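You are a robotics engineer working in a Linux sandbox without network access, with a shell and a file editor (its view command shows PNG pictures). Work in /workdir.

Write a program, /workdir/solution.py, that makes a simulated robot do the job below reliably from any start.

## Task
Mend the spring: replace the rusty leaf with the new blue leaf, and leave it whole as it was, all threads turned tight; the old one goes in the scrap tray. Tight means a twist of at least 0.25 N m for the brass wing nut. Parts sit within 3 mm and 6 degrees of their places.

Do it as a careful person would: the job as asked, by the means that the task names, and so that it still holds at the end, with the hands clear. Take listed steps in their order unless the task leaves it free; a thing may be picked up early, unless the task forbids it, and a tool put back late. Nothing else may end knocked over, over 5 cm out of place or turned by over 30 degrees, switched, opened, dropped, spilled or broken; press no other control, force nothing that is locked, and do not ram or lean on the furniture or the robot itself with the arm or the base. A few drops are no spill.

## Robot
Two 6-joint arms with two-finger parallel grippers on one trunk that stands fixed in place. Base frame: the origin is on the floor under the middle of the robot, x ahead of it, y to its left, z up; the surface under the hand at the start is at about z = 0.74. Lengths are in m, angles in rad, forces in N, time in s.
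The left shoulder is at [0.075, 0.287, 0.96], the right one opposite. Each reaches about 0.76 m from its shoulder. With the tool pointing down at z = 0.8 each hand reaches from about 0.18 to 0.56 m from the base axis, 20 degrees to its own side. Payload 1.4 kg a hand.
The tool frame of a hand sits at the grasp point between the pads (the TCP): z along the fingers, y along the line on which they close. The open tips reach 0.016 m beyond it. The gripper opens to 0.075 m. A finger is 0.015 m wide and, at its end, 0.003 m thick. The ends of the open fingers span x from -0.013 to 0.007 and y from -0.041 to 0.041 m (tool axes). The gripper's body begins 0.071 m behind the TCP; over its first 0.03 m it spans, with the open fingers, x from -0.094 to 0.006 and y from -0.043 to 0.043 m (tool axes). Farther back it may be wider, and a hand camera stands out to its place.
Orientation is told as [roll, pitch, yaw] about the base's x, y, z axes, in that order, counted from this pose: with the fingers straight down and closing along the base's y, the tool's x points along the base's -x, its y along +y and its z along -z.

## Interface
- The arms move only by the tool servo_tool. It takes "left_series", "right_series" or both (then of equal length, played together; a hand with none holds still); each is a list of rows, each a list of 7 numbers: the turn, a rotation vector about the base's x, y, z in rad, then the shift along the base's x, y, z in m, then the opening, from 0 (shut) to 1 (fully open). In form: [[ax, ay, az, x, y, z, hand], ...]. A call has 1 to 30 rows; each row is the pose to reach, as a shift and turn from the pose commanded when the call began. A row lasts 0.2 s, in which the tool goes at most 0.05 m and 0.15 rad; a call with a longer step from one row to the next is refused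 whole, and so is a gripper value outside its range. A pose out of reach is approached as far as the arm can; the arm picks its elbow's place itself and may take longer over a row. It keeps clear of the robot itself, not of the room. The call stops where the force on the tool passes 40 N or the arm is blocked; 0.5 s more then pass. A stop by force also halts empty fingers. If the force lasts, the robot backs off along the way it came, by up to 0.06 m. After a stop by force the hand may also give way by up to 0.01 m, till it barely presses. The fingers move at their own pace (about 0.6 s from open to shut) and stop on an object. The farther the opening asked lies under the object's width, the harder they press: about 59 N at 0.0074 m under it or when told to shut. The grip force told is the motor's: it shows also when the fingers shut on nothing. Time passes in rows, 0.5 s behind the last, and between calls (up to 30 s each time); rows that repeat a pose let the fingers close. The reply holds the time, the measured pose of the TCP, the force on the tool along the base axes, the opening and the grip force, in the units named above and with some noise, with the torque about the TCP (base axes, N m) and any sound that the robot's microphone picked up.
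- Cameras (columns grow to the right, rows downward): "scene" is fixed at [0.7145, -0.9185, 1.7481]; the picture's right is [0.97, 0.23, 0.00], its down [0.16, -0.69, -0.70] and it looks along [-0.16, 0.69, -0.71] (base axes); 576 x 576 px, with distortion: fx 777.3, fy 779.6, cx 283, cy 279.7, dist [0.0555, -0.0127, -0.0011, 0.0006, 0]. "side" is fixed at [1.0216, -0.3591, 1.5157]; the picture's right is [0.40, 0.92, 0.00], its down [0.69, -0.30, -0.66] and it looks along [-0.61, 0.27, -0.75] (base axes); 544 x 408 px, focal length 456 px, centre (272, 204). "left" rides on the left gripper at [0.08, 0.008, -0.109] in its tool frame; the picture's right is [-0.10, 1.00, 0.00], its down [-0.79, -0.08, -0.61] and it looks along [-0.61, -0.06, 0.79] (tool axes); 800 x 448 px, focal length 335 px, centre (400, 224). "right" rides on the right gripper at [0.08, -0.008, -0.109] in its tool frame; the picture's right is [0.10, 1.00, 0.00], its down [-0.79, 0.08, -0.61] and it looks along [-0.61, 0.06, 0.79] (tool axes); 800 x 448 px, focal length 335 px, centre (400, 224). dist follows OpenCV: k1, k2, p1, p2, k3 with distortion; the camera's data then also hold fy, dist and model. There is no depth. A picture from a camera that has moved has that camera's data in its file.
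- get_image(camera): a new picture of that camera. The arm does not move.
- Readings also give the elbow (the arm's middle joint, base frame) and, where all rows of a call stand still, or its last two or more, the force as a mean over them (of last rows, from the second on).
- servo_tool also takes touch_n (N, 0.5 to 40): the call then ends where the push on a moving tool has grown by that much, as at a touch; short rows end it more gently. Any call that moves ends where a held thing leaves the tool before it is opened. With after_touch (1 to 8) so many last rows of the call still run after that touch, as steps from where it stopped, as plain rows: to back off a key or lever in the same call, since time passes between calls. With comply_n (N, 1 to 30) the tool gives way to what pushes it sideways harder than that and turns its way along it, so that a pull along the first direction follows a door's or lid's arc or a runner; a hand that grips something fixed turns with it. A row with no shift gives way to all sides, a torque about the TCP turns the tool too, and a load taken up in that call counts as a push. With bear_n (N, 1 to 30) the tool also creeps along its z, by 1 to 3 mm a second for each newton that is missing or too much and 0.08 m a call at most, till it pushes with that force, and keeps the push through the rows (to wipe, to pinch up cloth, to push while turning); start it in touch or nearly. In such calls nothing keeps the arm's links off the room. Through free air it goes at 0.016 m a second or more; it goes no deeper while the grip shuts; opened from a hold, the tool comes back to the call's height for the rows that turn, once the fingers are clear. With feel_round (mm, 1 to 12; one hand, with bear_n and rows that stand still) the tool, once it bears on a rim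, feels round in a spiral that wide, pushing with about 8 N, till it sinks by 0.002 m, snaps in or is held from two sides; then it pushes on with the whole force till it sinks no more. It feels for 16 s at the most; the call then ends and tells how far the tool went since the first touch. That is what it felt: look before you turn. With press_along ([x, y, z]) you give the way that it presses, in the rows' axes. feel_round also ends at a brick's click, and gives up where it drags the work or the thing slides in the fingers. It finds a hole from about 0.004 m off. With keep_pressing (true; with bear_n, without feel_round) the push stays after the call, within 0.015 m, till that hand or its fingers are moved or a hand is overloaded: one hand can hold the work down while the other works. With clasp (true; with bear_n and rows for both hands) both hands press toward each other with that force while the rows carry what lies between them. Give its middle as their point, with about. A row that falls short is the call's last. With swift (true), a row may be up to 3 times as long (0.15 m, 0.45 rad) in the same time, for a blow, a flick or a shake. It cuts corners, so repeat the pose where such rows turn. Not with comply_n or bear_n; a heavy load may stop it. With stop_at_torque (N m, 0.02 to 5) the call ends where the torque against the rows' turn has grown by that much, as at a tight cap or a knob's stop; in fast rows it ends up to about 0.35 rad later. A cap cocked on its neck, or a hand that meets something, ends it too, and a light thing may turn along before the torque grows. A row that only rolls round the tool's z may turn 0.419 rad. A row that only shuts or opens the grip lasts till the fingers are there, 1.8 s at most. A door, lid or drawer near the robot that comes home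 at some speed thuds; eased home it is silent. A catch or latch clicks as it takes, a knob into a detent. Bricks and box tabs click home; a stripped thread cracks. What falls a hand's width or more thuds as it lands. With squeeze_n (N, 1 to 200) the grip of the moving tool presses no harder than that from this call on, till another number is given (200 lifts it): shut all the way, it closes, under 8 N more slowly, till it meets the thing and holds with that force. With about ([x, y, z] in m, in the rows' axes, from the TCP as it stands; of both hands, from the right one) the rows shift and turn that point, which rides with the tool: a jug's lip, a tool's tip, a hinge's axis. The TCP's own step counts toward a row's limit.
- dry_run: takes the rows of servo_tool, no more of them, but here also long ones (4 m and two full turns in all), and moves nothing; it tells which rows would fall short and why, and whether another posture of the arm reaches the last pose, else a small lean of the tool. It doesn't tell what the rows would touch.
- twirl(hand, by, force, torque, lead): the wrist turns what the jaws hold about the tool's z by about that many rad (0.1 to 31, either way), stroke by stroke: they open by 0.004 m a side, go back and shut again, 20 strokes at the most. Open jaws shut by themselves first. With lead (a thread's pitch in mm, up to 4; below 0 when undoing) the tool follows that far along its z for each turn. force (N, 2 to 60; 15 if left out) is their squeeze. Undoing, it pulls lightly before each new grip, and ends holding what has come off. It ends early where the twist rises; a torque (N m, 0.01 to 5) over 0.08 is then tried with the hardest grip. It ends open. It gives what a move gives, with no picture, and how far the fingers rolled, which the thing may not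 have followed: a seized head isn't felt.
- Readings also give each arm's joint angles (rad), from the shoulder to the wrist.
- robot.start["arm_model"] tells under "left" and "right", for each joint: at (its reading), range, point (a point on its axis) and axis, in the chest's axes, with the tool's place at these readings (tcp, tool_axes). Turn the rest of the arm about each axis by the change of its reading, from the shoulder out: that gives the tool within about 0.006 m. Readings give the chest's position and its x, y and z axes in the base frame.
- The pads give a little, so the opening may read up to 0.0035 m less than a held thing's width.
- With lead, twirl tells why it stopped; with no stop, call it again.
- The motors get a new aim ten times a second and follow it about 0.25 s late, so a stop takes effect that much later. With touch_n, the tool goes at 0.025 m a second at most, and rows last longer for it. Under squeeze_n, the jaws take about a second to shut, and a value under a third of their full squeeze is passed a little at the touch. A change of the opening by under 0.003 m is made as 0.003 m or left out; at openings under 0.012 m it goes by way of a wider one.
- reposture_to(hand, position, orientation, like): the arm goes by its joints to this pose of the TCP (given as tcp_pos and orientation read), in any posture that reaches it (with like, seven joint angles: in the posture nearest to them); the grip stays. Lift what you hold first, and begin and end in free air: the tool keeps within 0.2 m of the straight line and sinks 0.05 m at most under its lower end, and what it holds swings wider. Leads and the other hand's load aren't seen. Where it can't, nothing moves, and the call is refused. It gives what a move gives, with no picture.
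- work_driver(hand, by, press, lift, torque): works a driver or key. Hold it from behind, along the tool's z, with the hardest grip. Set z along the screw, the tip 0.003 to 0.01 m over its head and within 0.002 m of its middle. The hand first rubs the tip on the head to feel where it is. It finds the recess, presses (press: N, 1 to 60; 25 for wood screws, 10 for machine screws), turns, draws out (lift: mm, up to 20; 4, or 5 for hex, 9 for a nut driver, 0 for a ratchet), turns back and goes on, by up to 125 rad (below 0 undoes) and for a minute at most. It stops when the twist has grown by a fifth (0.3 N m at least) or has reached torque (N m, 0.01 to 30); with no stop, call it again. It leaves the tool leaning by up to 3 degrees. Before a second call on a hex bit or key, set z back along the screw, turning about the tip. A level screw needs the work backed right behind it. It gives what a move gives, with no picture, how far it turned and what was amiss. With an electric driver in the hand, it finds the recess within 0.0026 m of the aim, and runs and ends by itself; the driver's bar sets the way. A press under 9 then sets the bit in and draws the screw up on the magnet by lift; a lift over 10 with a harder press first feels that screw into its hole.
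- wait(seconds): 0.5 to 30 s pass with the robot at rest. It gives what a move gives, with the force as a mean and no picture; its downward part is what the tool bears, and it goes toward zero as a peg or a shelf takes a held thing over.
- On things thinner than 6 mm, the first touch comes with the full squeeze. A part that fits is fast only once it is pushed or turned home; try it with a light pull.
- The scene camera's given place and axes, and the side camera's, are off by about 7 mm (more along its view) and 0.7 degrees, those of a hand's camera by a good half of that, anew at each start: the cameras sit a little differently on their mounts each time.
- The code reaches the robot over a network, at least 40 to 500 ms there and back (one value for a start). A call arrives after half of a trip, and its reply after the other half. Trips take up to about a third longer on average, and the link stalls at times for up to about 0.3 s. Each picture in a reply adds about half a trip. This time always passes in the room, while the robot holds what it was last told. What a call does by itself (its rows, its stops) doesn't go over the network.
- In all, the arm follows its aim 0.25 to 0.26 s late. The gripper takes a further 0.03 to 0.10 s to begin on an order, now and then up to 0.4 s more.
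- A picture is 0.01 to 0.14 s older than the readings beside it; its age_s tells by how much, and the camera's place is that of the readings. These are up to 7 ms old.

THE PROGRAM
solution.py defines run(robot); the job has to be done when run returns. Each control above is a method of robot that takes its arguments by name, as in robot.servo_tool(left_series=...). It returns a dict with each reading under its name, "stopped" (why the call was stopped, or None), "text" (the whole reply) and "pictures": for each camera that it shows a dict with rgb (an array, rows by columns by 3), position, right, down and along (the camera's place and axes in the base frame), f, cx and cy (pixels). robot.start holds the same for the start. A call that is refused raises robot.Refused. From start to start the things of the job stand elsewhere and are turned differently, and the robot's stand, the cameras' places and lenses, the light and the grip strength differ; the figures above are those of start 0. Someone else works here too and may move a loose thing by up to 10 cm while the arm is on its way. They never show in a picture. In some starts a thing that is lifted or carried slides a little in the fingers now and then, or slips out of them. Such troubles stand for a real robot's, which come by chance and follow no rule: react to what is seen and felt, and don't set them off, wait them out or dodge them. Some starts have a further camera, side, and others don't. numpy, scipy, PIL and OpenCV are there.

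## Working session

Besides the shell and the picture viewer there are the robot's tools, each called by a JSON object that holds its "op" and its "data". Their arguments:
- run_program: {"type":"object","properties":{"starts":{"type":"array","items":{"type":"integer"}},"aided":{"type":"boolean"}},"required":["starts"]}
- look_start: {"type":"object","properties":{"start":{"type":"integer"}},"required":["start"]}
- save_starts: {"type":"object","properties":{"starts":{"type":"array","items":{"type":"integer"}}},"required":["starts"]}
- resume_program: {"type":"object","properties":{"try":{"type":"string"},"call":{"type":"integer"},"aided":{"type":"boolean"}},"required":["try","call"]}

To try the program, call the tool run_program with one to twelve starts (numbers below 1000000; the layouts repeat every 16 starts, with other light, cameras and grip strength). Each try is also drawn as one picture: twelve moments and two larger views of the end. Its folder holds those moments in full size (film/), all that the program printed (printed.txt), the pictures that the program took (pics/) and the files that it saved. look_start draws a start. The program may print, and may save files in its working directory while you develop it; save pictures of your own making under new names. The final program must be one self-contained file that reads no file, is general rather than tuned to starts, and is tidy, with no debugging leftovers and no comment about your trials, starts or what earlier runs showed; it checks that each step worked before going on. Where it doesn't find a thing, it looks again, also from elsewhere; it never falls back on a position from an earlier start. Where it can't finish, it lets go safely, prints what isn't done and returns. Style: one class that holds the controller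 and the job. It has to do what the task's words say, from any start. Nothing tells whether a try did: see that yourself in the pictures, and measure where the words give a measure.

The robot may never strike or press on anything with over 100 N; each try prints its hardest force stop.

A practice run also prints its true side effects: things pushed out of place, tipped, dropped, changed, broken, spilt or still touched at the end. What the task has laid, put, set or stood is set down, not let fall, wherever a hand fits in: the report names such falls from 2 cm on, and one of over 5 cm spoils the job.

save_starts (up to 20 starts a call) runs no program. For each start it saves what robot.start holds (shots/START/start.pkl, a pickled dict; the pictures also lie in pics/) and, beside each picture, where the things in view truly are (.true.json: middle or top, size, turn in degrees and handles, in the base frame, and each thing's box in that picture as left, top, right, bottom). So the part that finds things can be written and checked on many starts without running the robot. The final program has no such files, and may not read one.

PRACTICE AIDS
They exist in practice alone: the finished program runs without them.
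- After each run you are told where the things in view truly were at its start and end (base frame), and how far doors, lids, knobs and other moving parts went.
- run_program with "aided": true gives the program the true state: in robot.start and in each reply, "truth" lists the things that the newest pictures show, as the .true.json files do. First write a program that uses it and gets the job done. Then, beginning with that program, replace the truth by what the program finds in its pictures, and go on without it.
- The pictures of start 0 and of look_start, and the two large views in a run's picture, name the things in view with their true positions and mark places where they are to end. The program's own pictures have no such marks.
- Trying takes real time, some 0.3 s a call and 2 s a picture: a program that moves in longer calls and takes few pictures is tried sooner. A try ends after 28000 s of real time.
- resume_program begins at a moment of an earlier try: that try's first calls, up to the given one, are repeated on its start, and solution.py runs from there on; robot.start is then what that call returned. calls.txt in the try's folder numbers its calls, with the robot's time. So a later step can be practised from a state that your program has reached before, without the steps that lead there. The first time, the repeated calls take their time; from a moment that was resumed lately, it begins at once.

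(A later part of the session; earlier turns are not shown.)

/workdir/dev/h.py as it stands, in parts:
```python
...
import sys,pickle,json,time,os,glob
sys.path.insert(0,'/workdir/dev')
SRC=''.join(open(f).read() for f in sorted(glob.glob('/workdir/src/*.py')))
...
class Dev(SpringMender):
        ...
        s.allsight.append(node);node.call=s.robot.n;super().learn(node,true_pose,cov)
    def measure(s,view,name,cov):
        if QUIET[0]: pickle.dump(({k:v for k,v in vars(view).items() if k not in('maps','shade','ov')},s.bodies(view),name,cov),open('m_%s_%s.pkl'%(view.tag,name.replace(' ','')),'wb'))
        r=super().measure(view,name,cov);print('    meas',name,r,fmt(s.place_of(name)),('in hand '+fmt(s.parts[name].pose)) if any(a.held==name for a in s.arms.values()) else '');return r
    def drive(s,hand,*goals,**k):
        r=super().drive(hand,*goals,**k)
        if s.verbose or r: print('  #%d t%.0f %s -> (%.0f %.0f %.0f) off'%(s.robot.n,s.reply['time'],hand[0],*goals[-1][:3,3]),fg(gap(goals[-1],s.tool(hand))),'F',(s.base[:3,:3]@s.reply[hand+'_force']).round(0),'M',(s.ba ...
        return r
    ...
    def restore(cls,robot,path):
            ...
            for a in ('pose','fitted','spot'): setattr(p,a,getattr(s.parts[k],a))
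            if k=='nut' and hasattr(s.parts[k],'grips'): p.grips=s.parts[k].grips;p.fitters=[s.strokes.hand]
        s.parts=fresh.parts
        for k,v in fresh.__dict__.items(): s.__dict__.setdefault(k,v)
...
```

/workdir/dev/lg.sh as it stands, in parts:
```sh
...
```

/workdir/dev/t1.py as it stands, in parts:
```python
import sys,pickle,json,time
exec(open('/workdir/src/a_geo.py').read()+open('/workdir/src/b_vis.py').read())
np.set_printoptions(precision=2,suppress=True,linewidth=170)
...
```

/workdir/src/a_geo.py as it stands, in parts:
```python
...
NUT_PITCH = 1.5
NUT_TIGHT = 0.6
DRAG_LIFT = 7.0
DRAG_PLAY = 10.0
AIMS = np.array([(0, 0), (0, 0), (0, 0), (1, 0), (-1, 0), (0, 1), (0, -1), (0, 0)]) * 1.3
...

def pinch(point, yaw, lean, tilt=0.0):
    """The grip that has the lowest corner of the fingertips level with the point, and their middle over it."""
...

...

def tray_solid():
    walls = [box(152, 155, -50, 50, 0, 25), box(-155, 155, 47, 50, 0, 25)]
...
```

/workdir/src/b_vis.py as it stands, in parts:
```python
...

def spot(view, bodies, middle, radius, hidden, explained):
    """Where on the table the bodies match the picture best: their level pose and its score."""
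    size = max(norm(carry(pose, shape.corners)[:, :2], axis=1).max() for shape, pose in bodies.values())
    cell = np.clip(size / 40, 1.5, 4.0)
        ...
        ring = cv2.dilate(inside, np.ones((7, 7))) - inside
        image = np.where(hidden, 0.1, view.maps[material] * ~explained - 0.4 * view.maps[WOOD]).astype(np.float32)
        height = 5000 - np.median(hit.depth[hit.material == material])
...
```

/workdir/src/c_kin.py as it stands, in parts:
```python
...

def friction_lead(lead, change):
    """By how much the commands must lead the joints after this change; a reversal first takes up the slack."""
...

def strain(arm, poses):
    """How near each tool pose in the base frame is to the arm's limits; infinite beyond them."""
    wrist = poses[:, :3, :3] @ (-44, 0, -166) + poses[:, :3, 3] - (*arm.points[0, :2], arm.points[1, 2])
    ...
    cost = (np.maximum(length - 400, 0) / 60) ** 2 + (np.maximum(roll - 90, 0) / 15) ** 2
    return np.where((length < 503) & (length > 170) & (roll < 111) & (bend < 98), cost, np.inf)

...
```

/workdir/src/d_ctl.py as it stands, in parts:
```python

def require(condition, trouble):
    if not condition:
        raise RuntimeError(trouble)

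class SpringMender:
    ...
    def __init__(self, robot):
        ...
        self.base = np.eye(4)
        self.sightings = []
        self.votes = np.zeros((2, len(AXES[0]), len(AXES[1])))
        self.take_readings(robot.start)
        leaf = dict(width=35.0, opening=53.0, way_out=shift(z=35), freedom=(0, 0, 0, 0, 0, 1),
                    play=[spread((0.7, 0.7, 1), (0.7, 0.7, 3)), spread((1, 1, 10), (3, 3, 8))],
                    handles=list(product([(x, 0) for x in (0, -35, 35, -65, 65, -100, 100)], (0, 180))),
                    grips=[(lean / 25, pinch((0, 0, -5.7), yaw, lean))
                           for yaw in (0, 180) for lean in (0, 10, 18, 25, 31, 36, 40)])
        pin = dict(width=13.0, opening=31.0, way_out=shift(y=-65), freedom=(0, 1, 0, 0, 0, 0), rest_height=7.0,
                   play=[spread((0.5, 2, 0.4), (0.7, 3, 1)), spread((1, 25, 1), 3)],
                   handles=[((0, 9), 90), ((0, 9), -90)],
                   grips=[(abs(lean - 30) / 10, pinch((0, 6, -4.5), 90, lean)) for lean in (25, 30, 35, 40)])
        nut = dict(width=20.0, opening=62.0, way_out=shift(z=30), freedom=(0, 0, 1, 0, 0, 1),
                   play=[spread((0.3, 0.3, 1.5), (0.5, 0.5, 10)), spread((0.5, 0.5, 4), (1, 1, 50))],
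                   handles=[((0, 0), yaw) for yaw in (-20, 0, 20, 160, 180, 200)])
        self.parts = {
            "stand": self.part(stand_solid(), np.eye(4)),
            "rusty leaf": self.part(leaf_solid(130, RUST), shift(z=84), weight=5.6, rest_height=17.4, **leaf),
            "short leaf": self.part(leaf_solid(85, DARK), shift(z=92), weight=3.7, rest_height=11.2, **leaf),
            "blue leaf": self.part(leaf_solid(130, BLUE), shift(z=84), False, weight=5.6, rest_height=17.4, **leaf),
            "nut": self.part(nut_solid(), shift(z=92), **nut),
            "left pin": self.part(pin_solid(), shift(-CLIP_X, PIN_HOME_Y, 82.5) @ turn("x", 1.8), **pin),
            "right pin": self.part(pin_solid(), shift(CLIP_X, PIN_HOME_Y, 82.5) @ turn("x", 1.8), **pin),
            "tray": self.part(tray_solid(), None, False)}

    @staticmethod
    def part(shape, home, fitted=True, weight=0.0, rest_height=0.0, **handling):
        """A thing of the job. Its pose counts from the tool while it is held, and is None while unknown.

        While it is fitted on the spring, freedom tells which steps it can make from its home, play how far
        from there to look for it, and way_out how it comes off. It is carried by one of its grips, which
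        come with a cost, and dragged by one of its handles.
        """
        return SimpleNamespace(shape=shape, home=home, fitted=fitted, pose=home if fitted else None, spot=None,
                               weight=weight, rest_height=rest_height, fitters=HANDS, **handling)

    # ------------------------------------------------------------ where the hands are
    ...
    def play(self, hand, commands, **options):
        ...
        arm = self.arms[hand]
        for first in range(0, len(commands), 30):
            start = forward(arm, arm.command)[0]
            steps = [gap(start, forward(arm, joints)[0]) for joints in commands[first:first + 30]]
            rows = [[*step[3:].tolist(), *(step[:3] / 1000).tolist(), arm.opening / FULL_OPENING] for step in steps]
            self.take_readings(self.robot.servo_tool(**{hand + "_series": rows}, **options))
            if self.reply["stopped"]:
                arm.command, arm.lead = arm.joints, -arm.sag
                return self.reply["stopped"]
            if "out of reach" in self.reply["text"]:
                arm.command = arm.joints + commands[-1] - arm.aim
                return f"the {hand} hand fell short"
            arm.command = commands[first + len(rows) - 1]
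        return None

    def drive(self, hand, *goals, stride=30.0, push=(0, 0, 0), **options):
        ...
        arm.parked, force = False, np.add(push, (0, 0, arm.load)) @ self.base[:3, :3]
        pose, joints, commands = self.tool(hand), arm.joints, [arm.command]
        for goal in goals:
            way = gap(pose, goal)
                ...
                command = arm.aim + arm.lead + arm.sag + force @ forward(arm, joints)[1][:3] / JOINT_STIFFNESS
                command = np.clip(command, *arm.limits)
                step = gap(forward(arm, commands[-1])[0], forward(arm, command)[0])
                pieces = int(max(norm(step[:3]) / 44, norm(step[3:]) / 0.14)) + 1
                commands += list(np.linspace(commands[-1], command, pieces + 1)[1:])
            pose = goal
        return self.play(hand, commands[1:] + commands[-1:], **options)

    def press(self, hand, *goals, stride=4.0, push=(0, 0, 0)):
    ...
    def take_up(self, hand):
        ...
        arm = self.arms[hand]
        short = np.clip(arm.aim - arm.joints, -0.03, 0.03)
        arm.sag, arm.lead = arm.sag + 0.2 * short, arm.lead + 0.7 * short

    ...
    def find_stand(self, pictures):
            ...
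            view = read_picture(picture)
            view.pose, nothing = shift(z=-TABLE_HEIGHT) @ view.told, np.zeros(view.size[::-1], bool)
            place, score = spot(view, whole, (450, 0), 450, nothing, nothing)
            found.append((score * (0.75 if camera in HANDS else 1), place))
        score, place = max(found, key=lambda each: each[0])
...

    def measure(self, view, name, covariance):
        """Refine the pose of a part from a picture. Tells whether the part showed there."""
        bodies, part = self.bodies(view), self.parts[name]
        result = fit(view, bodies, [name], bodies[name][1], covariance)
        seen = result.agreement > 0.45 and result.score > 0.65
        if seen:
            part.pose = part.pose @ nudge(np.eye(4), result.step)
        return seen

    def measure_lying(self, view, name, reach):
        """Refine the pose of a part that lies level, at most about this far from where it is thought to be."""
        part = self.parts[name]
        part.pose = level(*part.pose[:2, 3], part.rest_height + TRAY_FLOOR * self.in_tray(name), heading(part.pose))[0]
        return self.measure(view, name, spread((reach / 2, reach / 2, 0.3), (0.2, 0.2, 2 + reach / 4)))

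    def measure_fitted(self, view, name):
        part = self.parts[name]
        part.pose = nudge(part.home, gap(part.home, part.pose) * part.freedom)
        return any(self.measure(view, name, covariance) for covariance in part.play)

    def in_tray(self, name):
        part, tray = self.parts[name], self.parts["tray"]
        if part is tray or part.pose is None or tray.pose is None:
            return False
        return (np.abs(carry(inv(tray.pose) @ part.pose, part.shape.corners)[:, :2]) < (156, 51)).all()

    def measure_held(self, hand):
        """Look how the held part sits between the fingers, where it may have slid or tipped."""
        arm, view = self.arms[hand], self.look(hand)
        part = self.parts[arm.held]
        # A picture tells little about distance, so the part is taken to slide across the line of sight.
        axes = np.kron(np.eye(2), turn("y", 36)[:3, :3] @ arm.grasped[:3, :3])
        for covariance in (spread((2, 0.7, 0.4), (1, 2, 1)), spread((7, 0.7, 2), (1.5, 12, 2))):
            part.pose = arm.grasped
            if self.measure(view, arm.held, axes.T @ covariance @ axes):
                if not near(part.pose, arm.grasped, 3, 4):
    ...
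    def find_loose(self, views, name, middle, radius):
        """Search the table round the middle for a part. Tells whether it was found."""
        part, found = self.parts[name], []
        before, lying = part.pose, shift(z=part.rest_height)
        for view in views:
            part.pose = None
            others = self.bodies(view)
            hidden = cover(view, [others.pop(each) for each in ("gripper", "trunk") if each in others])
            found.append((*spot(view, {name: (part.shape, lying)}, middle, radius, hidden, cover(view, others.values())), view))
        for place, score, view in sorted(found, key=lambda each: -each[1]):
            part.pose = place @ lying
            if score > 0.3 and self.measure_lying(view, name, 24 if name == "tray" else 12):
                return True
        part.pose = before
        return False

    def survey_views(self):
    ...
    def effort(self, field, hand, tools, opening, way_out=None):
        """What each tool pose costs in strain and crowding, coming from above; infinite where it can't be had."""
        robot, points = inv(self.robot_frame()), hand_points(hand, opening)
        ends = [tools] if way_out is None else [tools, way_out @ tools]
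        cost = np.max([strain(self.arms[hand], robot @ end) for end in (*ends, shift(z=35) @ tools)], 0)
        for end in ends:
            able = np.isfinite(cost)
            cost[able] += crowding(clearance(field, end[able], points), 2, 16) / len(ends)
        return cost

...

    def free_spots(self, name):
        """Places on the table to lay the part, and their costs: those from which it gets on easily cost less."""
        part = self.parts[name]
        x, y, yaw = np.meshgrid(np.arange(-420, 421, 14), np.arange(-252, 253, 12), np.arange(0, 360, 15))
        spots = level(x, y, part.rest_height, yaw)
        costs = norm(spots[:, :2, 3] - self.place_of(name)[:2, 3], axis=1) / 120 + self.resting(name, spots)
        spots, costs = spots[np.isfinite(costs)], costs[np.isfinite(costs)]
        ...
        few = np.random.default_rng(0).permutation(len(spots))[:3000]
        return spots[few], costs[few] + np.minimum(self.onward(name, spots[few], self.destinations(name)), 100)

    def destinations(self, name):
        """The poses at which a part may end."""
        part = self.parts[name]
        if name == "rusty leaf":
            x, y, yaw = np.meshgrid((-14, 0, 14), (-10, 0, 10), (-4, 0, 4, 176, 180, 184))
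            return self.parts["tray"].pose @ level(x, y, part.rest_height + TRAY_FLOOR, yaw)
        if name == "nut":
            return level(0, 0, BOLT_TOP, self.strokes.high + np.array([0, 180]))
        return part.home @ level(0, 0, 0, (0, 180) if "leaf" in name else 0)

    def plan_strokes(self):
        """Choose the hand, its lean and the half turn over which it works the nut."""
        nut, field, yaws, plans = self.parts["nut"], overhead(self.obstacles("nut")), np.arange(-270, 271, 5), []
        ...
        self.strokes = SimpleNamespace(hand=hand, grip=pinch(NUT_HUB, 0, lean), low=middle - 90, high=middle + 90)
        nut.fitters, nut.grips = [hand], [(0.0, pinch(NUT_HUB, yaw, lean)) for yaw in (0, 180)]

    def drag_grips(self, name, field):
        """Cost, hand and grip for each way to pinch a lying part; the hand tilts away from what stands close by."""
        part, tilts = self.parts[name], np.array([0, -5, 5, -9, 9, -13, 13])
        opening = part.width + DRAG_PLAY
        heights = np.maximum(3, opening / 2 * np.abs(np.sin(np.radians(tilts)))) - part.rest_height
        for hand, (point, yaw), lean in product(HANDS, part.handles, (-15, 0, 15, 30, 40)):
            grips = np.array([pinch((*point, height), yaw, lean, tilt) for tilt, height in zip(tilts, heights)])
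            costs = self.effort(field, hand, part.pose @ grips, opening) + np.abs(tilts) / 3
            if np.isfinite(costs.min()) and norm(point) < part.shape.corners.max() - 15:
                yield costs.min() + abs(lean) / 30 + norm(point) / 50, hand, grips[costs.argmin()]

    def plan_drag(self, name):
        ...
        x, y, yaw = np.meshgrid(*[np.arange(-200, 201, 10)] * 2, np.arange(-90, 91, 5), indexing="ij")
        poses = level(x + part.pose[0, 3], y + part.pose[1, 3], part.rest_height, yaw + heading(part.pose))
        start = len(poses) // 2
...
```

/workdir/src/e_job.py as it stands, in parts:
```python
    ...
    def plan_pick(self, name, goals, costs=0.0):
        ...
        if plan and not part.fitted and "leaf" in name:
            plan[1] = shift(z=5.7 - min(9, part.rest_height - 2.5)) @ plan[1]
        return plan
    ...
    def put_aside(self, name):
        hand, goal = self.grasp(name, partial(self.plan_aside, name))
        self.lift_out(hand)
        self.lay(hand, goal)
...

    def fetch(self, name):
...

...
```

View /workdir/view/a.png

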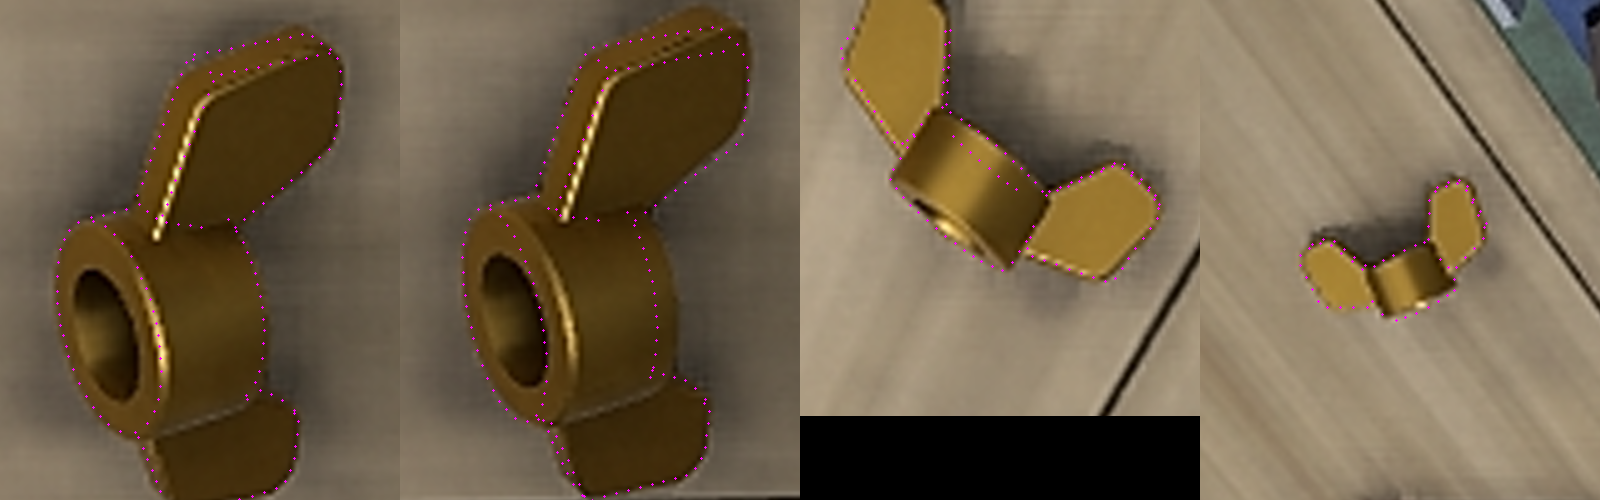

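```bash
cd /workdir && cp -r src src_bak7 && cat dev/ed.py && cat > /tmp/e1.py <<'E'
import sys; sys.path.insert(0,'/workdir/dev')
from ed import sub
sub('a_geo.py',
'''def pinch(point, yaw, lean, tilt=0.0):''','''def turned_spread(covariance, pose):
    """The covariance of a step, told in the axes of this pose."""
    axes = np.kron(np.eye(2), pose[:3, :3])
    return axes.T @ covariance @ axes


def pinch(point, yaw, lean, tilt=0.0):''',
'''def tray_solid():''','''def tipped_nut(tilt, roll=0.0):
    """The pose in which the nut touches the table when its axis is tilted so far."""
    pose = turn("x", tilt) @ turn("z", roll)
    return shift(z=-carry(pose, nut_solid().corners)[:, 2].min()) @ pose


def tray_solid():''',
'''NUT_TIGHT = 0.6
''','''NUT_TIGHT = 0.6
NUT_RIGHTS_ITSELF = 36.0
''')
sub('b_vis.py',
'''def spot(view, bodies, middle, radius, hidden, explained):
    """Where on the table the bodies match the picture best: their level pose and its score."""
''','''def spot(view, bodies, middle, radius, covers=(), others=()):
    """Where on the table the bodies match the picture best: their level pose and its score.

    Both the covers, which hide the table, and the other bodies, which account for their own colours,
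    are given in the camera's frame.
    """
    hidden = cover(view, covers)
''',
'''        image = np.where(hidden, 0.1,''','''        explained = cover(view, [(shape, pose) for shape, pose in others if material in shape.materials])
        image = np.where(hidden, 0.1,''')
sub('c_kin.py',
'''def strain(arm, poses):
    """How near each tool pose in the base frame is to the arm's limits; infinite beyond them."""''',
'''def strain(arm, poses, daring=0.0):
    """How near each tool pose in the base frame is to the arm's limits; infinite within a margin that daring uses up."""''',
'''    return np.where((length < 503) & (length > 170) & (roll < 111) & (bend < 98), cost, np.inf)''',
'''    able = (170 < length) & (length < 503 + 8 * daring) & (roll < 111 + 4 * daring) & (bend < 98 + 2 * daring)
    return np.where(able, cost, np.inf)''')
sub('d_ctl.py',
'''        self.sightings = []
        self.votes''','''        self.sightings = []
        self.daring = 0.0
        self.votes''',
'''        leaf = dict(width=35.0, opening=53.0, way_out=shift(z=35), freedom=(0, 0, 0, 0, 0, 1),
                    play=[spread((0.7, 0.7, 1), (0.7, 0.7, 3)), spread((1, 1, 10), (3, 3, 8))],
                    handles=list(product([(x, 0) for x in (0, -35, 35, -65, 65, -100, 100)], (0, 180))),
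                    grips=[(lean / 25, pinch((0, 0, -5.7), yaw, lean))
                           for yaw in (0, 180) for lean in (0, 10, 18, 25, 31, 36, 40)])
        pin = dict(width=13.0, opening=31.0, way_out=shift(y=-65), freedom=(0, 1, 0, 0, 0, 0), rest_height=7.0,
                   play=[spread((0.5, 2, 0.4), (0.7, 3, 1)), spread((1, 25, 1), 3)],
                   handles=[((0, 9), 90), ((0, 9), -90)],
                   grips=[(abs(lean - 30) / 10, pinch((0, 6, -4.5), 90, lean)) for lean in (25, 30, 35, 40)])
        nut = dict(width=20.0, opening=62.0, way_out=shift(z=30), freedom=(0, 0, 1, 0, 0, 1),
                   play=[spread((0.3, 0.3, 1.5), (0.5, 0.5, 10)), spread((0.5, 0.5, 4), (1, 1, 50))],
                   handles=[((0, 0), yaw) for yaw in (-20, 0, 20, 160, 180, 200)])
        self.parts = {
            "stand": self.part(stand_solid(), np.eye(4)),
            "rusty leaf": self.part(leaf_solid(130, RUST), shift(z=84), weight=5.6, rest_height=17.4, **leaf),
            "short leaf": self.part(leaf_solid(85, DARK), shift(z=92), weight=3.7, rest_height=11.2, **leaf),
            "blue leaf": self.part(leaf_solid(130, BLUE), shift(z=84), False, weight=5.6, rest_height=17.4, **leaf),
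            "nut": self.part(nut_solid(), shift(z=92), **nut),
            "left pin": self.part(pin_solid(), shift(-CLIP_X, PIN_HOME_Y, 82.5) @ turn("x", 1.8), **pin),
            "right pin": self.part(pin_solid(), shift(CLIP_X, PIN_HOME_Y, 82.5) @ turn("x", 1.8), **pin),
            "tray": self.part(tray_solid(), None, False)}

    @staticmethod
    def part(shape, home, fitted=True, weight=0.0, rest_height=0.0, **handling):
        """A thing of the job. Its pose counts from the tool while it is held, and is None while unknown.

        While it is fitted on the spring, freedom tells which steps it can make from its home, play how far
        from there to look for it, and way_out how it comes off. It is carried by one of its grips, which
        come with a cost, and dragged by one of its handles.
        """
        return SimpleNamespace(shape=shape, home=home, fitted=fitted, pose=home if fitted else None, spot=None,
                               weight=weight, rest_height=rest_height, fitters=HANDS, **handling)
''','''        self.parts = {
            "stand": part(stand_solid(), np.eye(4), [dict(rest=np.eye(4))]),
            "rusty leaf": leaf_part(130, RUST, 84, 17.4),
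            "short leaf": leaf_part(85, DARK, 92, 11.2),
            "blue leaf": leaf_part(130, BLUE, 84, 17.4, fitted=False),
            "nut": nut_part(),
            "left pin": pin_part(-CLIP_X),
            "right pin": pin_part(CLIP_X),
            "tray": part(tray_solid(), None, [dict(rest=np.eye(4))], fitted=False)}
''',
'''

def require(condition, trouble):''','''


# ---------------------------------------------------------------- the things of the job

def loose_part(shape, home, lies, fitted=True, weight=0.0, **fitting):
    """A thing of the job. Its pose counts from the tool while it is held, and is None while unknown.

    On the spring, freedom tells which steps it can make from its home, play how far from there to look
    for it, and way_out how it comes off. Each way in which it lies on the table, the usual one first, has
    its rest pose, grips with their costs for carrying it, and handles for dragging it.
    """
    return SimpleNamespace(shape=shape, home=home, lies=lies, fitted=fitted, pose=home if fitted else None, spot=None,
                           weight=weight, fitters=HANDS, **lies[0], **fitting)


def leaf_part(half_length, material, top, rest_height, fitted=True):
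    lie = dict(rest=shift(z=rest_height), width=35.0, opening=53.0,
               grips=[(lean / 25, pinch((0, 0, -5.7), yaw, lean))
                      for yaw in (0, 180) for lean in (0, 10, 18, 25, 31, 36, 40)],
               handles=[((x, 0), yaw) for x in (0, -35, 35, -65, 65, -100, 100) for yaw in (0, 180)
                        if abs(x) < half_length - 15])
    return loose_part(leaf_solid(half_length, material), shift(z=top), [lie], fitted, 0.043 * half_length,
                      way_out=shift(z=35), freedom=(0, 0, 0, 0, 0, 1),
                      play=[spread((0.7, 0.7, 1), (0.7, 0.7, 3)), spread((1, 1, 10), (3, 3, 8))])


def pin_part(x):
    lie = dict(rest=shift(z=7), width=13.0, opening=31.0, handles=[((0, 9), 90), ((0, 9), -90)],
               grips=[(abs(lean - 30) / 10, pinch((0, 6, -4.5), 90, lean)) for lean in (25, 30, 35, 40)])
    return loose_part(pin_solid(), shift(x, PIN_HOME_Y, 82.5) @ turn("x", 1.8), [lie],
                      way_out=shift(y=-65), freedom=(0, 1, 0, 0, 0, 0),
                      play=[spread((0.5, 2, 0.4), (0.7, 3, 1)), spread((1, 25, 1), 3)])


def nut_part():
    """The nut is held by its hub while it is upright, and by the tips of its wings while it is tipped over."""
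    lies = [dict(rest=np.eye(4), width=20.0, opening=62.0, grips=[],
                 handles=[((0, 0), yaw) for yaw in (-20, 0, 20, 160, 180, 200)])]
    for rest in (tipped_nut(123), tipped_nut(90, 20), tipped_nut(90, -20)):
        wing = carry(rest, np.array([0, 0, 15]))[1]
        lies.append(dict(rest=rest, width=47.0, opening=66.0, handles=[((0, wing), 90), ((0, wing), -90)],
                         grips=[(0.0, inv(rest) @ pinch((0, wing + lean / 14, 1.5), 90 * side, lean * side))
                                for side in (1, -1) for lean in (-30, -15, 0, 15, 30, 37, 43)]))
    return loose_part(nut_solid(), shift(z=92), lies, way_out=shift(z=30), freedom=(0, 0, 1, 0, 0, 1),
                      play=[spread((0.3, 0.3, 1.5), (0.5, 0.5, 10)), spread((0.5, 0.5, 4), (1, 1, 50))])


def require(condition, trouble):''',
'"stand": part(','"stand": loose_part(','"tray": part(','"tray": loose_part(',
# shortfalls
'''        for first in range(0, len(commands), 30):
            start = forward(arm, arm.command)[0]
            steps = [gap(start, forward(arm, joints)[0]) for joints in commands[first:first + 30]]
            rows = [[*step[3:].tolist(), *(step[:3] / 1000).tolist(), arm.opening / FULL_OPENING] for step in steps]
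            self.take_readings(self.robot.servo_tool(**{hand + "_series": rows}, **options))
            if self.reply["stopped"]:
                arm.command, arm.lead = arm.joints, -arm.sag
                return self.reply["stopped"]
            if "out of reach" in self.reply["text"]:
                arm.command = arm.joints + commands[-1] - arm.aim
                return f"the {hand} hand fell short"
            arm.command = commands[first + len(rows) - 1]
        return None
''','''        while commands:
            commands, start = in_short_steps(arm, [arm.command, *commands]), forward(arm, arm.command)[0]
            steps = [gap(start, forward(arm, joints)[0]) for joints in commands[:30]]
            rows = [[*step[3:].tolist(), *(step[:3] / 1000).tolist(), arm.opening / FULL_OPENING] for step in steps]
            self.take_readings(self.robot.servo_tool(**{hand + "_series": rows}, **options))
            if self.reply["stopped"]:
                arm.command, arm.lead = arm.joints, -arm.sag
                return self.reply["stopped"]
            arm.command = arm.joints + commands[-1] - arm.aim if self.fell_short() else commands[len(rows) - 1]
            commands = commands[30:]
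        return None

    def fell_short(self):
        return "out of reach" in self.reply["text"]
''',
'''        pose, joints, commands = self.tool(hand), arm.joints, [arm.command]
''','''        pose, joints, commands = self.tool(hand), arm.joints, []
''',
'''                command = np.clip(command, *arm.limits)
                step = gap(forward(arm, commands[-1])[0], forward(arm, command)[0])
                pieces = int(max(norm(step[:3]) / 44, norm(step[3:]) / 0.14)) + 1
                commands += list(np.linspace(commands[-1], command, pieces + 1)[1:])
            pose = goal
        return self.play(hand, commands[1:] + commands[-1:], **options)
''','''                commands.append(np.clip(command, *arm.limits))
            pose = goal
        return self.play(hand, commands + commands[-1:], **options)
''',
'''        short = np.clip(arm.aim - arm.joints, -0.03, 0.03)
''','''        short = np.clip(arm.aim - arm.joints, -0.03, 0.03) * (not self.fell_short())
''',
'''            view.pose, nothing = shift(z=-TABLE_HEIGHT) @ view.told, np.zeros(view.size[::-1], bool)
            place, score = spot(view, whole, (450, 0), 450, nothing, nothing)
''','''            view.pose = shift(z=-TABLE_HEIGHT) @ view.told
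            place, score = spot(view, whole, (450, 0), 450)
''',
'''        """Refine the pose of a part from a picture. Tells whether the part showed there."""
        bodies, part = self.bodies(view), self.parts[name]
        result = fit(view, bodies, [name], bodies[name][1], covariance)
        seen = result.agreement > 0.45 and result.score > 0.65
        if seen:
            part.pose = part.pose @ nudge(np.eye(4), result.step)
        return seen

    def measure_lying(self, view, name, reach):
        """Refine the pose of a part that lies level, at most about this far from where it is thought to be."""
        part = self.parts[name]
        part.pose = level(*part.pose[:2, 3], part.rest_height + TRAY_FLOOR * self.in_tray(name), heading(part.pose))[0]
        return self.measure(view, name, spread((reach / 2, reach / 2, 0.3), (0.2, 0.2, 2 + reach / 4)))
''','''        """Refine the pose of a part from a picture. Gives how well it matches, or zero if it doesn't show there."""
        bodies, part = self.bodies(view), self.parts[name]
        result = fit(view, bodies, [name], bodies[name][1], covariance)
        if result.agreement < least or result.score < 0.65:
            return 0.0
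        part.pose = part.pose @ nudge(np.eye(4), result.step)
        return result.agreement * result.score

    def measure_lying(self, view, name, reach):
        """Measure a part that lies within about this reach of its pose: flat, or else propped up on something."""
        part = self.parts[name]
        part.pose = level(*part.pose[:2, 3], TRAY_FLOOR * self.in_tray(name), heading(part.pose))[0] @ part.rest
        for height, tilt, least in ((0.3, 0.2, 0.45), (3, 1.5, 0.5), (7, 8, 0.6)):
            covariance = spread((reach / 2, reach / 2, height), (tilt, tilt, 2 + reach / 4))
            match = self.measure(view, name, turned_spread(covariance, part.rest), least)
            if match:
                return match
        return 0.0
''',
'def measure(self, view, name, covariance):','def measure(self, view, name, covariance, least=0.45):',
'''        axes = np.kron(np.eye(2), turn("y", 36)[:3, :3] @ arm.grasped[:3, :3])
''','',
'''axes.T @ covariance @ axes):''','''turned_spread(covariance, turn("y", 36) @ arm.grasped)):''',
'''        part, found = self.parts[name], []
        before, lying = part.pose, shift(z=part.rest_height)
        for view in views:
            part.pose = None
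            others = self.bodies(view)
            hidden = cover(view, [others.pop(each) for each in ("gripper", "trunk") if each in others])
            found.append((*spot(view, {name: (part.shape, lying)}, middle, radius, hidden, cover(view, others.values())), view))
        for place, score, view in sorted(found, key=lambda each: -each[1]):
            part.pose = place @ lying
            if score > 0.3 and self.measure_lying(view, name, 24 if name == "tray" else 12):
                return True
        part.pose = before
        return False
''','''        part = self.parts[name]

        def locate(view, lie, middle, radius):
            vars(part).update(lie, pose=None)
            others = self.bodies(view)
            covers = [others.pop(each) for each in ("gripper", "trunk") if each in others]
            return spot(view, {name: (part.shape, part.rest)}, middle, radius, covers, others.values())

        before = dict(vars(part))
        found = [(*locate(view, part.lies[0], middle, radius), view) for view in views]
        for place, score, view in sorted(found, key=lambda each: -each[1]):
            matches = [(0.0, before)]
            for lie in part.lies if score > 0.25 else ():
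                part.pose = locate(view, lie, place[:2, 3], 25)[0] @ lie["rest"]
                matches.append((self.measure_lying(view, name, 24 if name == "tray" else 12), dict(vars(part))))
            match, state = max(matches, key=lambda each: each[0])
            vars(part).update(state)
            if match:
                return True
        return False

    def upright(self, name):
        return self.parts[name].rest[2, 2] > 0.9
''',
'''        cost = np.max([strain(self.arms[hand], robot @ end) for end in (*ends, shift(z=35) @ tools)], 0)
        for end in ends:
            able = np.isfinite(cost)
            cost[able] += crowding(clearance(field, end[able], points), 2, 16) / len(ends)
''','''        cost = np.max([strain(arm, robot @ shift(z=35) @ tools, 1.0),
                       *(strain(arm, robot @ end, self.daring) for end in ends)], 0)
        body = points[points[:, 2] < -60]
        able = np.isfinite(cost)
        cost[able] += np.where((tools[able, 2, :3] @ body.T).min(1) + tools[able, 2, 3] > 6, 0, np.inf)
        for end in ends:
            able = np.isfinite(cost)
            cost[able] += crowding(clearance(field, end[able], points), 2 - 2 * self.daring, 16) / len(ends)
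''',
'''        robot, points = inv(self.robot_frame()), hand_points(hand, opening)
''','''        arm, robot, points = self.arms[hand], inv(self.robot_frame()), hand_points(hand, opening)
''',
'''    def free_spots(self, name):
        """Places on the table to lay the part, and their costs: those from which it gets on easily cost less."""
        part = self.parts[name]
        x, y, yaw = np.meshgrid(np.arange(-420, 421, 14), np.arange(-252, 253, 12), np.arange(0, 360, 15))
        spots = level(x, y, part.rest_height, yaw)
''','''    def clear_spots(self, name, rest):
        """A sample of the places where there is room for the part to rest so, and their costs."""
        part = self.parts[name]
        x, y, yaw = np.meshgrid(np.arange(-420, 421, 14), np.arange(-252, 253, 12), np.arange(0, 360, 15))
        spots = level(x, y, 0, yaw) @ rest
''',
'''        return spots[few], costs[few] + np.minimum(self.onward(name, spots[few], self.destinations(name)), 100)

    def destinations(self, name):
        """The poses at which a part may end."""
        part = self.parts[name]
''','''        return spots[few], costs[few]

    def free_spots(self, name):
        """Places on the table to lay the part, and their costs: those from which it gets on easily cost less."""
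        spots, costs = self.clear_spots(name, self.parts[name].rest)
        return spots, costs + np.minimum(self.onward(name, spots, self.destinations(name)), 100)

    def destinations(self, name):
        """The poses at which a part may end; a nut that has tipped over first has to get back on its foot."""
        part = self.parts[name]
        if not self.upright(name):
            spots, costs = self.clear_spots(name, tipped_nut(NUT_RIGHTS_ITSELF))
            return spots[costs < costs.min() + 3]
''',
'level(x, y, part.rest_height + TRAY_FLOOR, yaw)','level(x, y, TRAY_FLOOR, yaw) @ part.rest',
'''        nut.fitters, nut.grips = [hand], [(0.0, pinch(NUT_HUB, yaw, lean)) for yaw in (0, 180)]
''','''        nut.fitters, nut.lies[0]["grips"][:] = [hand], [(0.0, pinch(NUT_HUB, yaw, lean)) for yaw in (0, 180)]
''',
'''        part, tilts = self.parts[name], np.array([0, -5, 5, -9, 9, -13, 13])
        opening = part.width + DRAG_PLAY
        heights = np.maximum(3, opening / 2 * np.abs(np.sin(np.radians(tilts)))) - part.rest_height
        for hand, (point, yaw), lean in product(HANDS, part.handles, (-15, 0, 15, 30, 40)):
            grips = np.array([pinch((*point, height), yaw, lean, tilt) for tilt, height in zip(tilts, heights)])
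            costs = self.effort(field, hand, part.pose @ grips, opening) + np.abs(tilts) / 3
            if np.isfinite(costs.min()) and norm(point) < part.shape.corners.max() - 15:
''','''        part, tilts = self.parts[name], np.array([0, -5, 5, -9, 9, -13, 13])
        opening = part.width + DRAG_PLAY
        heights = np.maximum(3 + 3.5 * self.daring, opening / 2 * np.abs(np.sin(np.radians(tilts))))
        for hand, (point, yaw), lean in product(HANDS, part.handles, (-15, 0, 15, 30, 40)):
            grips = inv(part.rest) @ [pinch((*point, height), yaw, lean, tilt) for tilt, height in zip(tilts, heights)]
            costs = self.effort(field, hand, part.pose @ grips, opening) + np.abs(tilts) / 3
            if np.isfinite(costs.min()):
''',
'level(x + part.pose[0, 3], y + part.pose[1, 3], part.rest_height, yaw + heading(part.pose))','level(x + part.pose[0, 3], y + part.pose[1, 3], 0, yaw + heading(part.pose)) @ part.rest')
sub('c_kin.py','''def friction_lead(''','''def in_short_steps(arm, commands):
    """The commands after the first, with more between those that lie too far apart for one row."""
    poses, filled = [forward(arm, joints)[0] for joints in commands], []
    for i in range(1, len(commands)):
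        step = gap(poses[i - 1], poses[i])
        pieces = int(max(norm(step[:3]) / 44, norm(step[3:]) / 0.14)) + 1
        filled += list(np.linspace(commands[i - 1], commands[i], pieces + 1)[1:])
    return filled


def friction_lead(''')
sub('e_job.py',
'min(9, part.rest_height - 2.5)','min(9, part.rest[2, 3] - 2.5)',
'''                self.lift_out(hand)
                return hand, goal
            if self.plan_aside(name):''','''                self.lift_out(hand)
                if self.upright(name):
                    return hand, goal
                self.lay(hand, goal)
            elif self.plan_aside(name):''',
'''            if not arm.parked and self.sightings:
''','''            if not arm.parked and self.sightings and self.tool(hand)[2, 3] < 150:
''',
'''        while steps and troubles < 8:
''','''        while steps and troubles < 8:
            self.daring = min(troubles // 2, 1)
''')
sub('../dev/h.py','def measure(s,view,name,cov):','def measure(s,view,name,cov,*a):',"r=super().measure(view,name,cov);print('    meas',name,r,","r=super().measure(view,name,cov,*a);print('    meas',name,'%.2f'%r,",
"""            if k=='nut' and hasattr(s.parts[k],'grips'): p.grips=s.parts[k].grips;p.fitters=[s.strokes.hand]
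""","""            if k=='nut' and hasattr(s,'strokes'):
                p.grips[:]=s.parts[k].lies[0]['grips'] if hasattr(s.parts[k],'lies') else s.parts[k].grips;p.fitters=[s.strokes.hand]
                if hasattr(s.parts[k],'lies'): vars(p).update(min(p.lies,key=lambda l:norm(l['rest']-s.parts[k].rest)))
""","r or '')","r or '','SHORT' if s.fell_short() else '')")
E
python3 /tmp/e1.py; grep -n rest_height src/*.py
```

```text
def sub(f,*pairs):
    p='/workdir/src/'+f;s=open(p).read()
    for a,b in zip(pairs[::2],pairs[1::2]):
        assert s.count(a)==1,(s.count(a),a)
        s=s.replace(a,b)
    open(p,'w').write(s)
src/d_ctl.py:17:def leaf_part(half_length, material, top, rest_height, fitted=True):
src/d_ctl.py:18:    lie = dict(rest=shift(z=rest_height), width=35.0, opening=53.0,
```

```bash
cd /workdir && sh dev/lg.sh 033_start223 170 195 150 | grep -v "fit.*stand" | head -30; sh dev/lg.sh 032_start214 249 270 150 | grep -v "fit.*stand" | head -24;  sh dev/lg.sh 032_start208 282 303 150 | grep -v "fit.*stand" | head -20; sh dev/lg.sh 032_start208 360 372 150 | grep -v "fit.*stand" | head -20
```

```text
#170 l -> (0 -2 123) off [0.3 -4.3 -0.1] F [-10 -1 0] w 19.8 
#171 l -> (0 -2 146) off [-0.2 -1.0 2.1] F [-9 -2 -2] w 19.8 
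#172 l -> (0 -3 178) off [1.8 0.4 -0.6] F [-6 -2 -1] w 19.8 
fit 173 nut n 102 s0.97 a0.88 [1.0 0.4 0.3 | -0.00 1.43 -0.56]
meas nut True (1.0 2.6 156.5 | -0.2 2.2 102.7) in hand (0.9 -0.1 20.7 | 179.1 -16.5 -177.3)
#174 l -> (-18 -195 45) off [31.9 88.5 85.5] F [-0 1 -1] w 0.0 stopped in row 8 (left hand): the held thing left the tool; the commanded pose is now t
Trouble: stopped in row 8 (left hand): the held thing left the tool; the commanded pose is now the measured one
#176 open left 62 -> 61.9 f 0
#177 l -> (13 -106 167) off [0.8 0.5 3.4] F [-3 0 -0] w 61.9 
=== step 4 take off the nut
#178 l -> (-70 -20 210) off [0.2 0.3 1.5] F [3 0 1] w 61.9 
#180 l -> (-281 33 252) off [-0.2 -1.1 1.1] F [ 2 -0 1] w 61.9 
#183 l -> (-372 97 252) off [0.2 0.1 1.5] F [0 2 2] w 61.9 
#185 l -> (-358 90 262) off [0.5 0.7 1.7] F [ 0 1 -1] w 61.9 
fit 188 nut n 69 s0.80 a0.43 [3.2 4.8 -0.0 | 0.01 -0.03 17.80]
meas nut False (12.0 -62.0 0.0 | 0.0 0.0 -172.0) 
fit 186_scene nut n 58 s0.95 a0.91 [0.0 3.8 0.0 | 0.01 -0.00 0.32]
meas nut True (10.0 -74.0 0.0 | 0.0 -0.0 68.3) 
=== step 5 take off the short leaf
#190 l -> (-4 0 127) off [1.7 -1.7 0.9] F [1 0 2] w 52.9 
fit 191 short leaf n 242 s0.97 a0.88 [0.9 0.1 0.1 | -0.51 0.29 0.11]
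meas short leaf True (0.9 0.1 92.1 | -0.5 0.3 0.1) 
#192 l -> (-3 0 103) off [-0.9 0.2 -0.1] F [0 0 1] w 52.9 
#193 open left 0 -> 34.9 f 50
#194 l -> (-4 1 138) off [-4.2 -0.2 -5.1] F [-1 0 -6] w 34.9 
#195 l -> (-249 139 47) off [7.2 4.3 5.8] F [-0 -0 1] w 34.9 
#249 open left 0 -> 34.8 f 57
#250 l -> (-182 -122 60) off [-1.3 0.5 0.2] F [-0 -1 -7] w 34.8 
#251 l -> (-4 -45 137) off [-100.0 -60.3 -22.8] F [ 0 -1 -0] w 0.0 stopped in row 4 (left hand): the held thing left the tool; the commanded pose is n
Trouble: stopped in row 4 (left hand): the held thing left the tool; the commanded pose is now the measured one
#253 open left 53 -> 53.2 f 0
#254 l -> (-106 -106 149) off [0.2 -0.2 -1.7] F [ 0 -0 -3] w 53.2 
=== step 7 put on the blue leaf
#255 l -> (-70 -20 210) off [0.0 -0.6 -1.2] F [-4 -1 -2] w 53.2 
#257 l -> (-281 40 252) off [1.3 0.2 -0.9] F [2 0 1] w 53.2 
#260 l -> (-373 103 251) off [-0.6 1.4 -0.4] F [-0 1 2] w 53.2 
#262 l -> (-359 96 261) off [-0.0 0.6 0.3] F [-0 1 -0] w 53.2 
fit 263_scene blue leaf n 175 s0.99 a0.98 [-13.7 0.3 0.0 | -0.00 -0.16 -2.13]
meas blue leaf True (-159.6 -97.2 17.4 | -0.0 -0.2 -22.1) 
#267 l -> (-164 -96 95) off [0.1 0.6 0.1] F [-1 1 1] w 53.2 
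fit 268 blue leaf n 224 s0.97 a0.93 [-0.9 -1.2 -0.1 | -0.03 -0.07 0.13]
meas blue leaf True (-160.8 -98.0 17.3 | -0.0 -0.1 -22.0) 
#269 l -> (-165 -96 49) off [0.2 -1.1 -1.2] F [0 0 3] w 53.2 
fit 270 blue leaf n 263 s0.97 a0.88 [2.6 0.2 -0.4 | -0.03 -0.13 0.07]
meas blue leaf True (-158.4 -98.8 17.0 | -0.0 -0.1 -21.9) 
#282 l -> (-170 -99 49) off [0.9 0.6 0.9] F [-0 0 2] w 52.9 
fit 283 blue leaf n 297 s0.97 a0.85 [3.5 -0.4 -0.3 | -0.02 0.14 -0.28]
meas blue leaf True (-166.2 -99.4 17.1 | -0.0 0.1 -5.6) 
#284 l -> (-167 -99 25) off [-0.1 1.4 -0.6] F [-2 1 1] w 52.9 
#285 open left 0 -> 34.7 f 58
#286 l -> (-169 -99 59) off [12.5 -0.3 8.2] F [-0 -0 0] w 0.0 stopped in row 9 (left hand): the held thing left the tool; the commanded pose is now th
Trouble: stopped in row 9 (left hand): the held thing left the tool; the commanded pose is now the measured one
#288 open left 53 -> 52.9 f 0
#289 l -> (-154 -99 103) off [0.9 -0.1 0.6] F [ 0 1 -2] w 52.9 
=== step 7 put on the blue leaf
#290 l -> (-70 -20 210) off [1.4 0.0 -0.8] F [-5 -1 -2] w 52.9 
#292 l -> (-266 37 253) off [0.7 -0.9 1.2] F [ 3 -0 1] w 52.9 
#295 l -> (-355 105 252) off [-0.1 0.4 0.8] F [1 2 1] w 52.9 
#297 l -> (-341 97 262) off [0.4 -1.2 0.4] F [ 0 0 -1] w 52.9 
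fit 298_scene blue leaf n 164 s0.97 a0.79 [-13.8 1.4 0.1 | -0.00 0.04 2.43]
meas blue leaf True (-166.8 -98.8 17.5 | -0.0 0.0 -5.6) 
#302 l -> (-167 -99 95) off [2.0 -0.9 -0.4] F [-0 -0 1] w 52.9 
fit 303 blue leaf n 258 s0.97 a0.97 [0.1 0.4 -0.0 | -0.01 -0.24 0.02]
meas blue leaf True (-166.7 -98.4 17.4 | -0.0 -0.2 -5.5) 
#360 l -> (-5 1 96) off [-0.4 0.5 -1.4] F [-5 0 -0] w 52.9 
#361 l -> (-5 1 96) off [0.3 1.0 0.3] F [ 1 1 -2] w 52.9 
#362 open left 0 -> 34.7 f 59
#363 l -> (-6 -1 132) off [10.2 1.7 20.8] F [ 2 0 -1] w 24.9 stopped in row 8 (left hand): the held thing left the tool; the commanded pose is now the
Trouble: stopped in row 8 (left hand): the held thing left the tool; the commanded pose is now the measured one
#365 open left 53 -> 52.9 f 0
#366 l -> (5 2 186) off [-0.9 -0.3 -1.7] F [ 0 -0 -2] w 52.9 
=== step 7 put on the blue leaf
#367 l -> (2 0 175) off [1.1 0.1 -0.0] F [ 2 -0 1] w 52.9 
fit 368 blue leaf n 186 s0.98 a0.92 [-1.0 -0.2 -0.6 | -0.25 -0.05 0.66]
meas blue leaf True (-1.0 -0.2 83.4 | -0.3 -0.0 -0.0) 
#369 l -> (-5 -0 119) off [0.1 0.2 1.1] F [0 0 2] w 52.9 
fit 370 blue leaf n 247 s0.99 a0.92 [-0.4 -0.0 0.4 | -0.27 -0.39 0.09]
meas blue leaf True (-0.4 -0.0 84.4 | -0.3 -0.4 0.0) 
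#371 l -> (-5 0 96) off [0.4 -0.0 0.6] F [-1 -0 2] w 52.9 
#372 open left 0 -> 34.7 f 60
```

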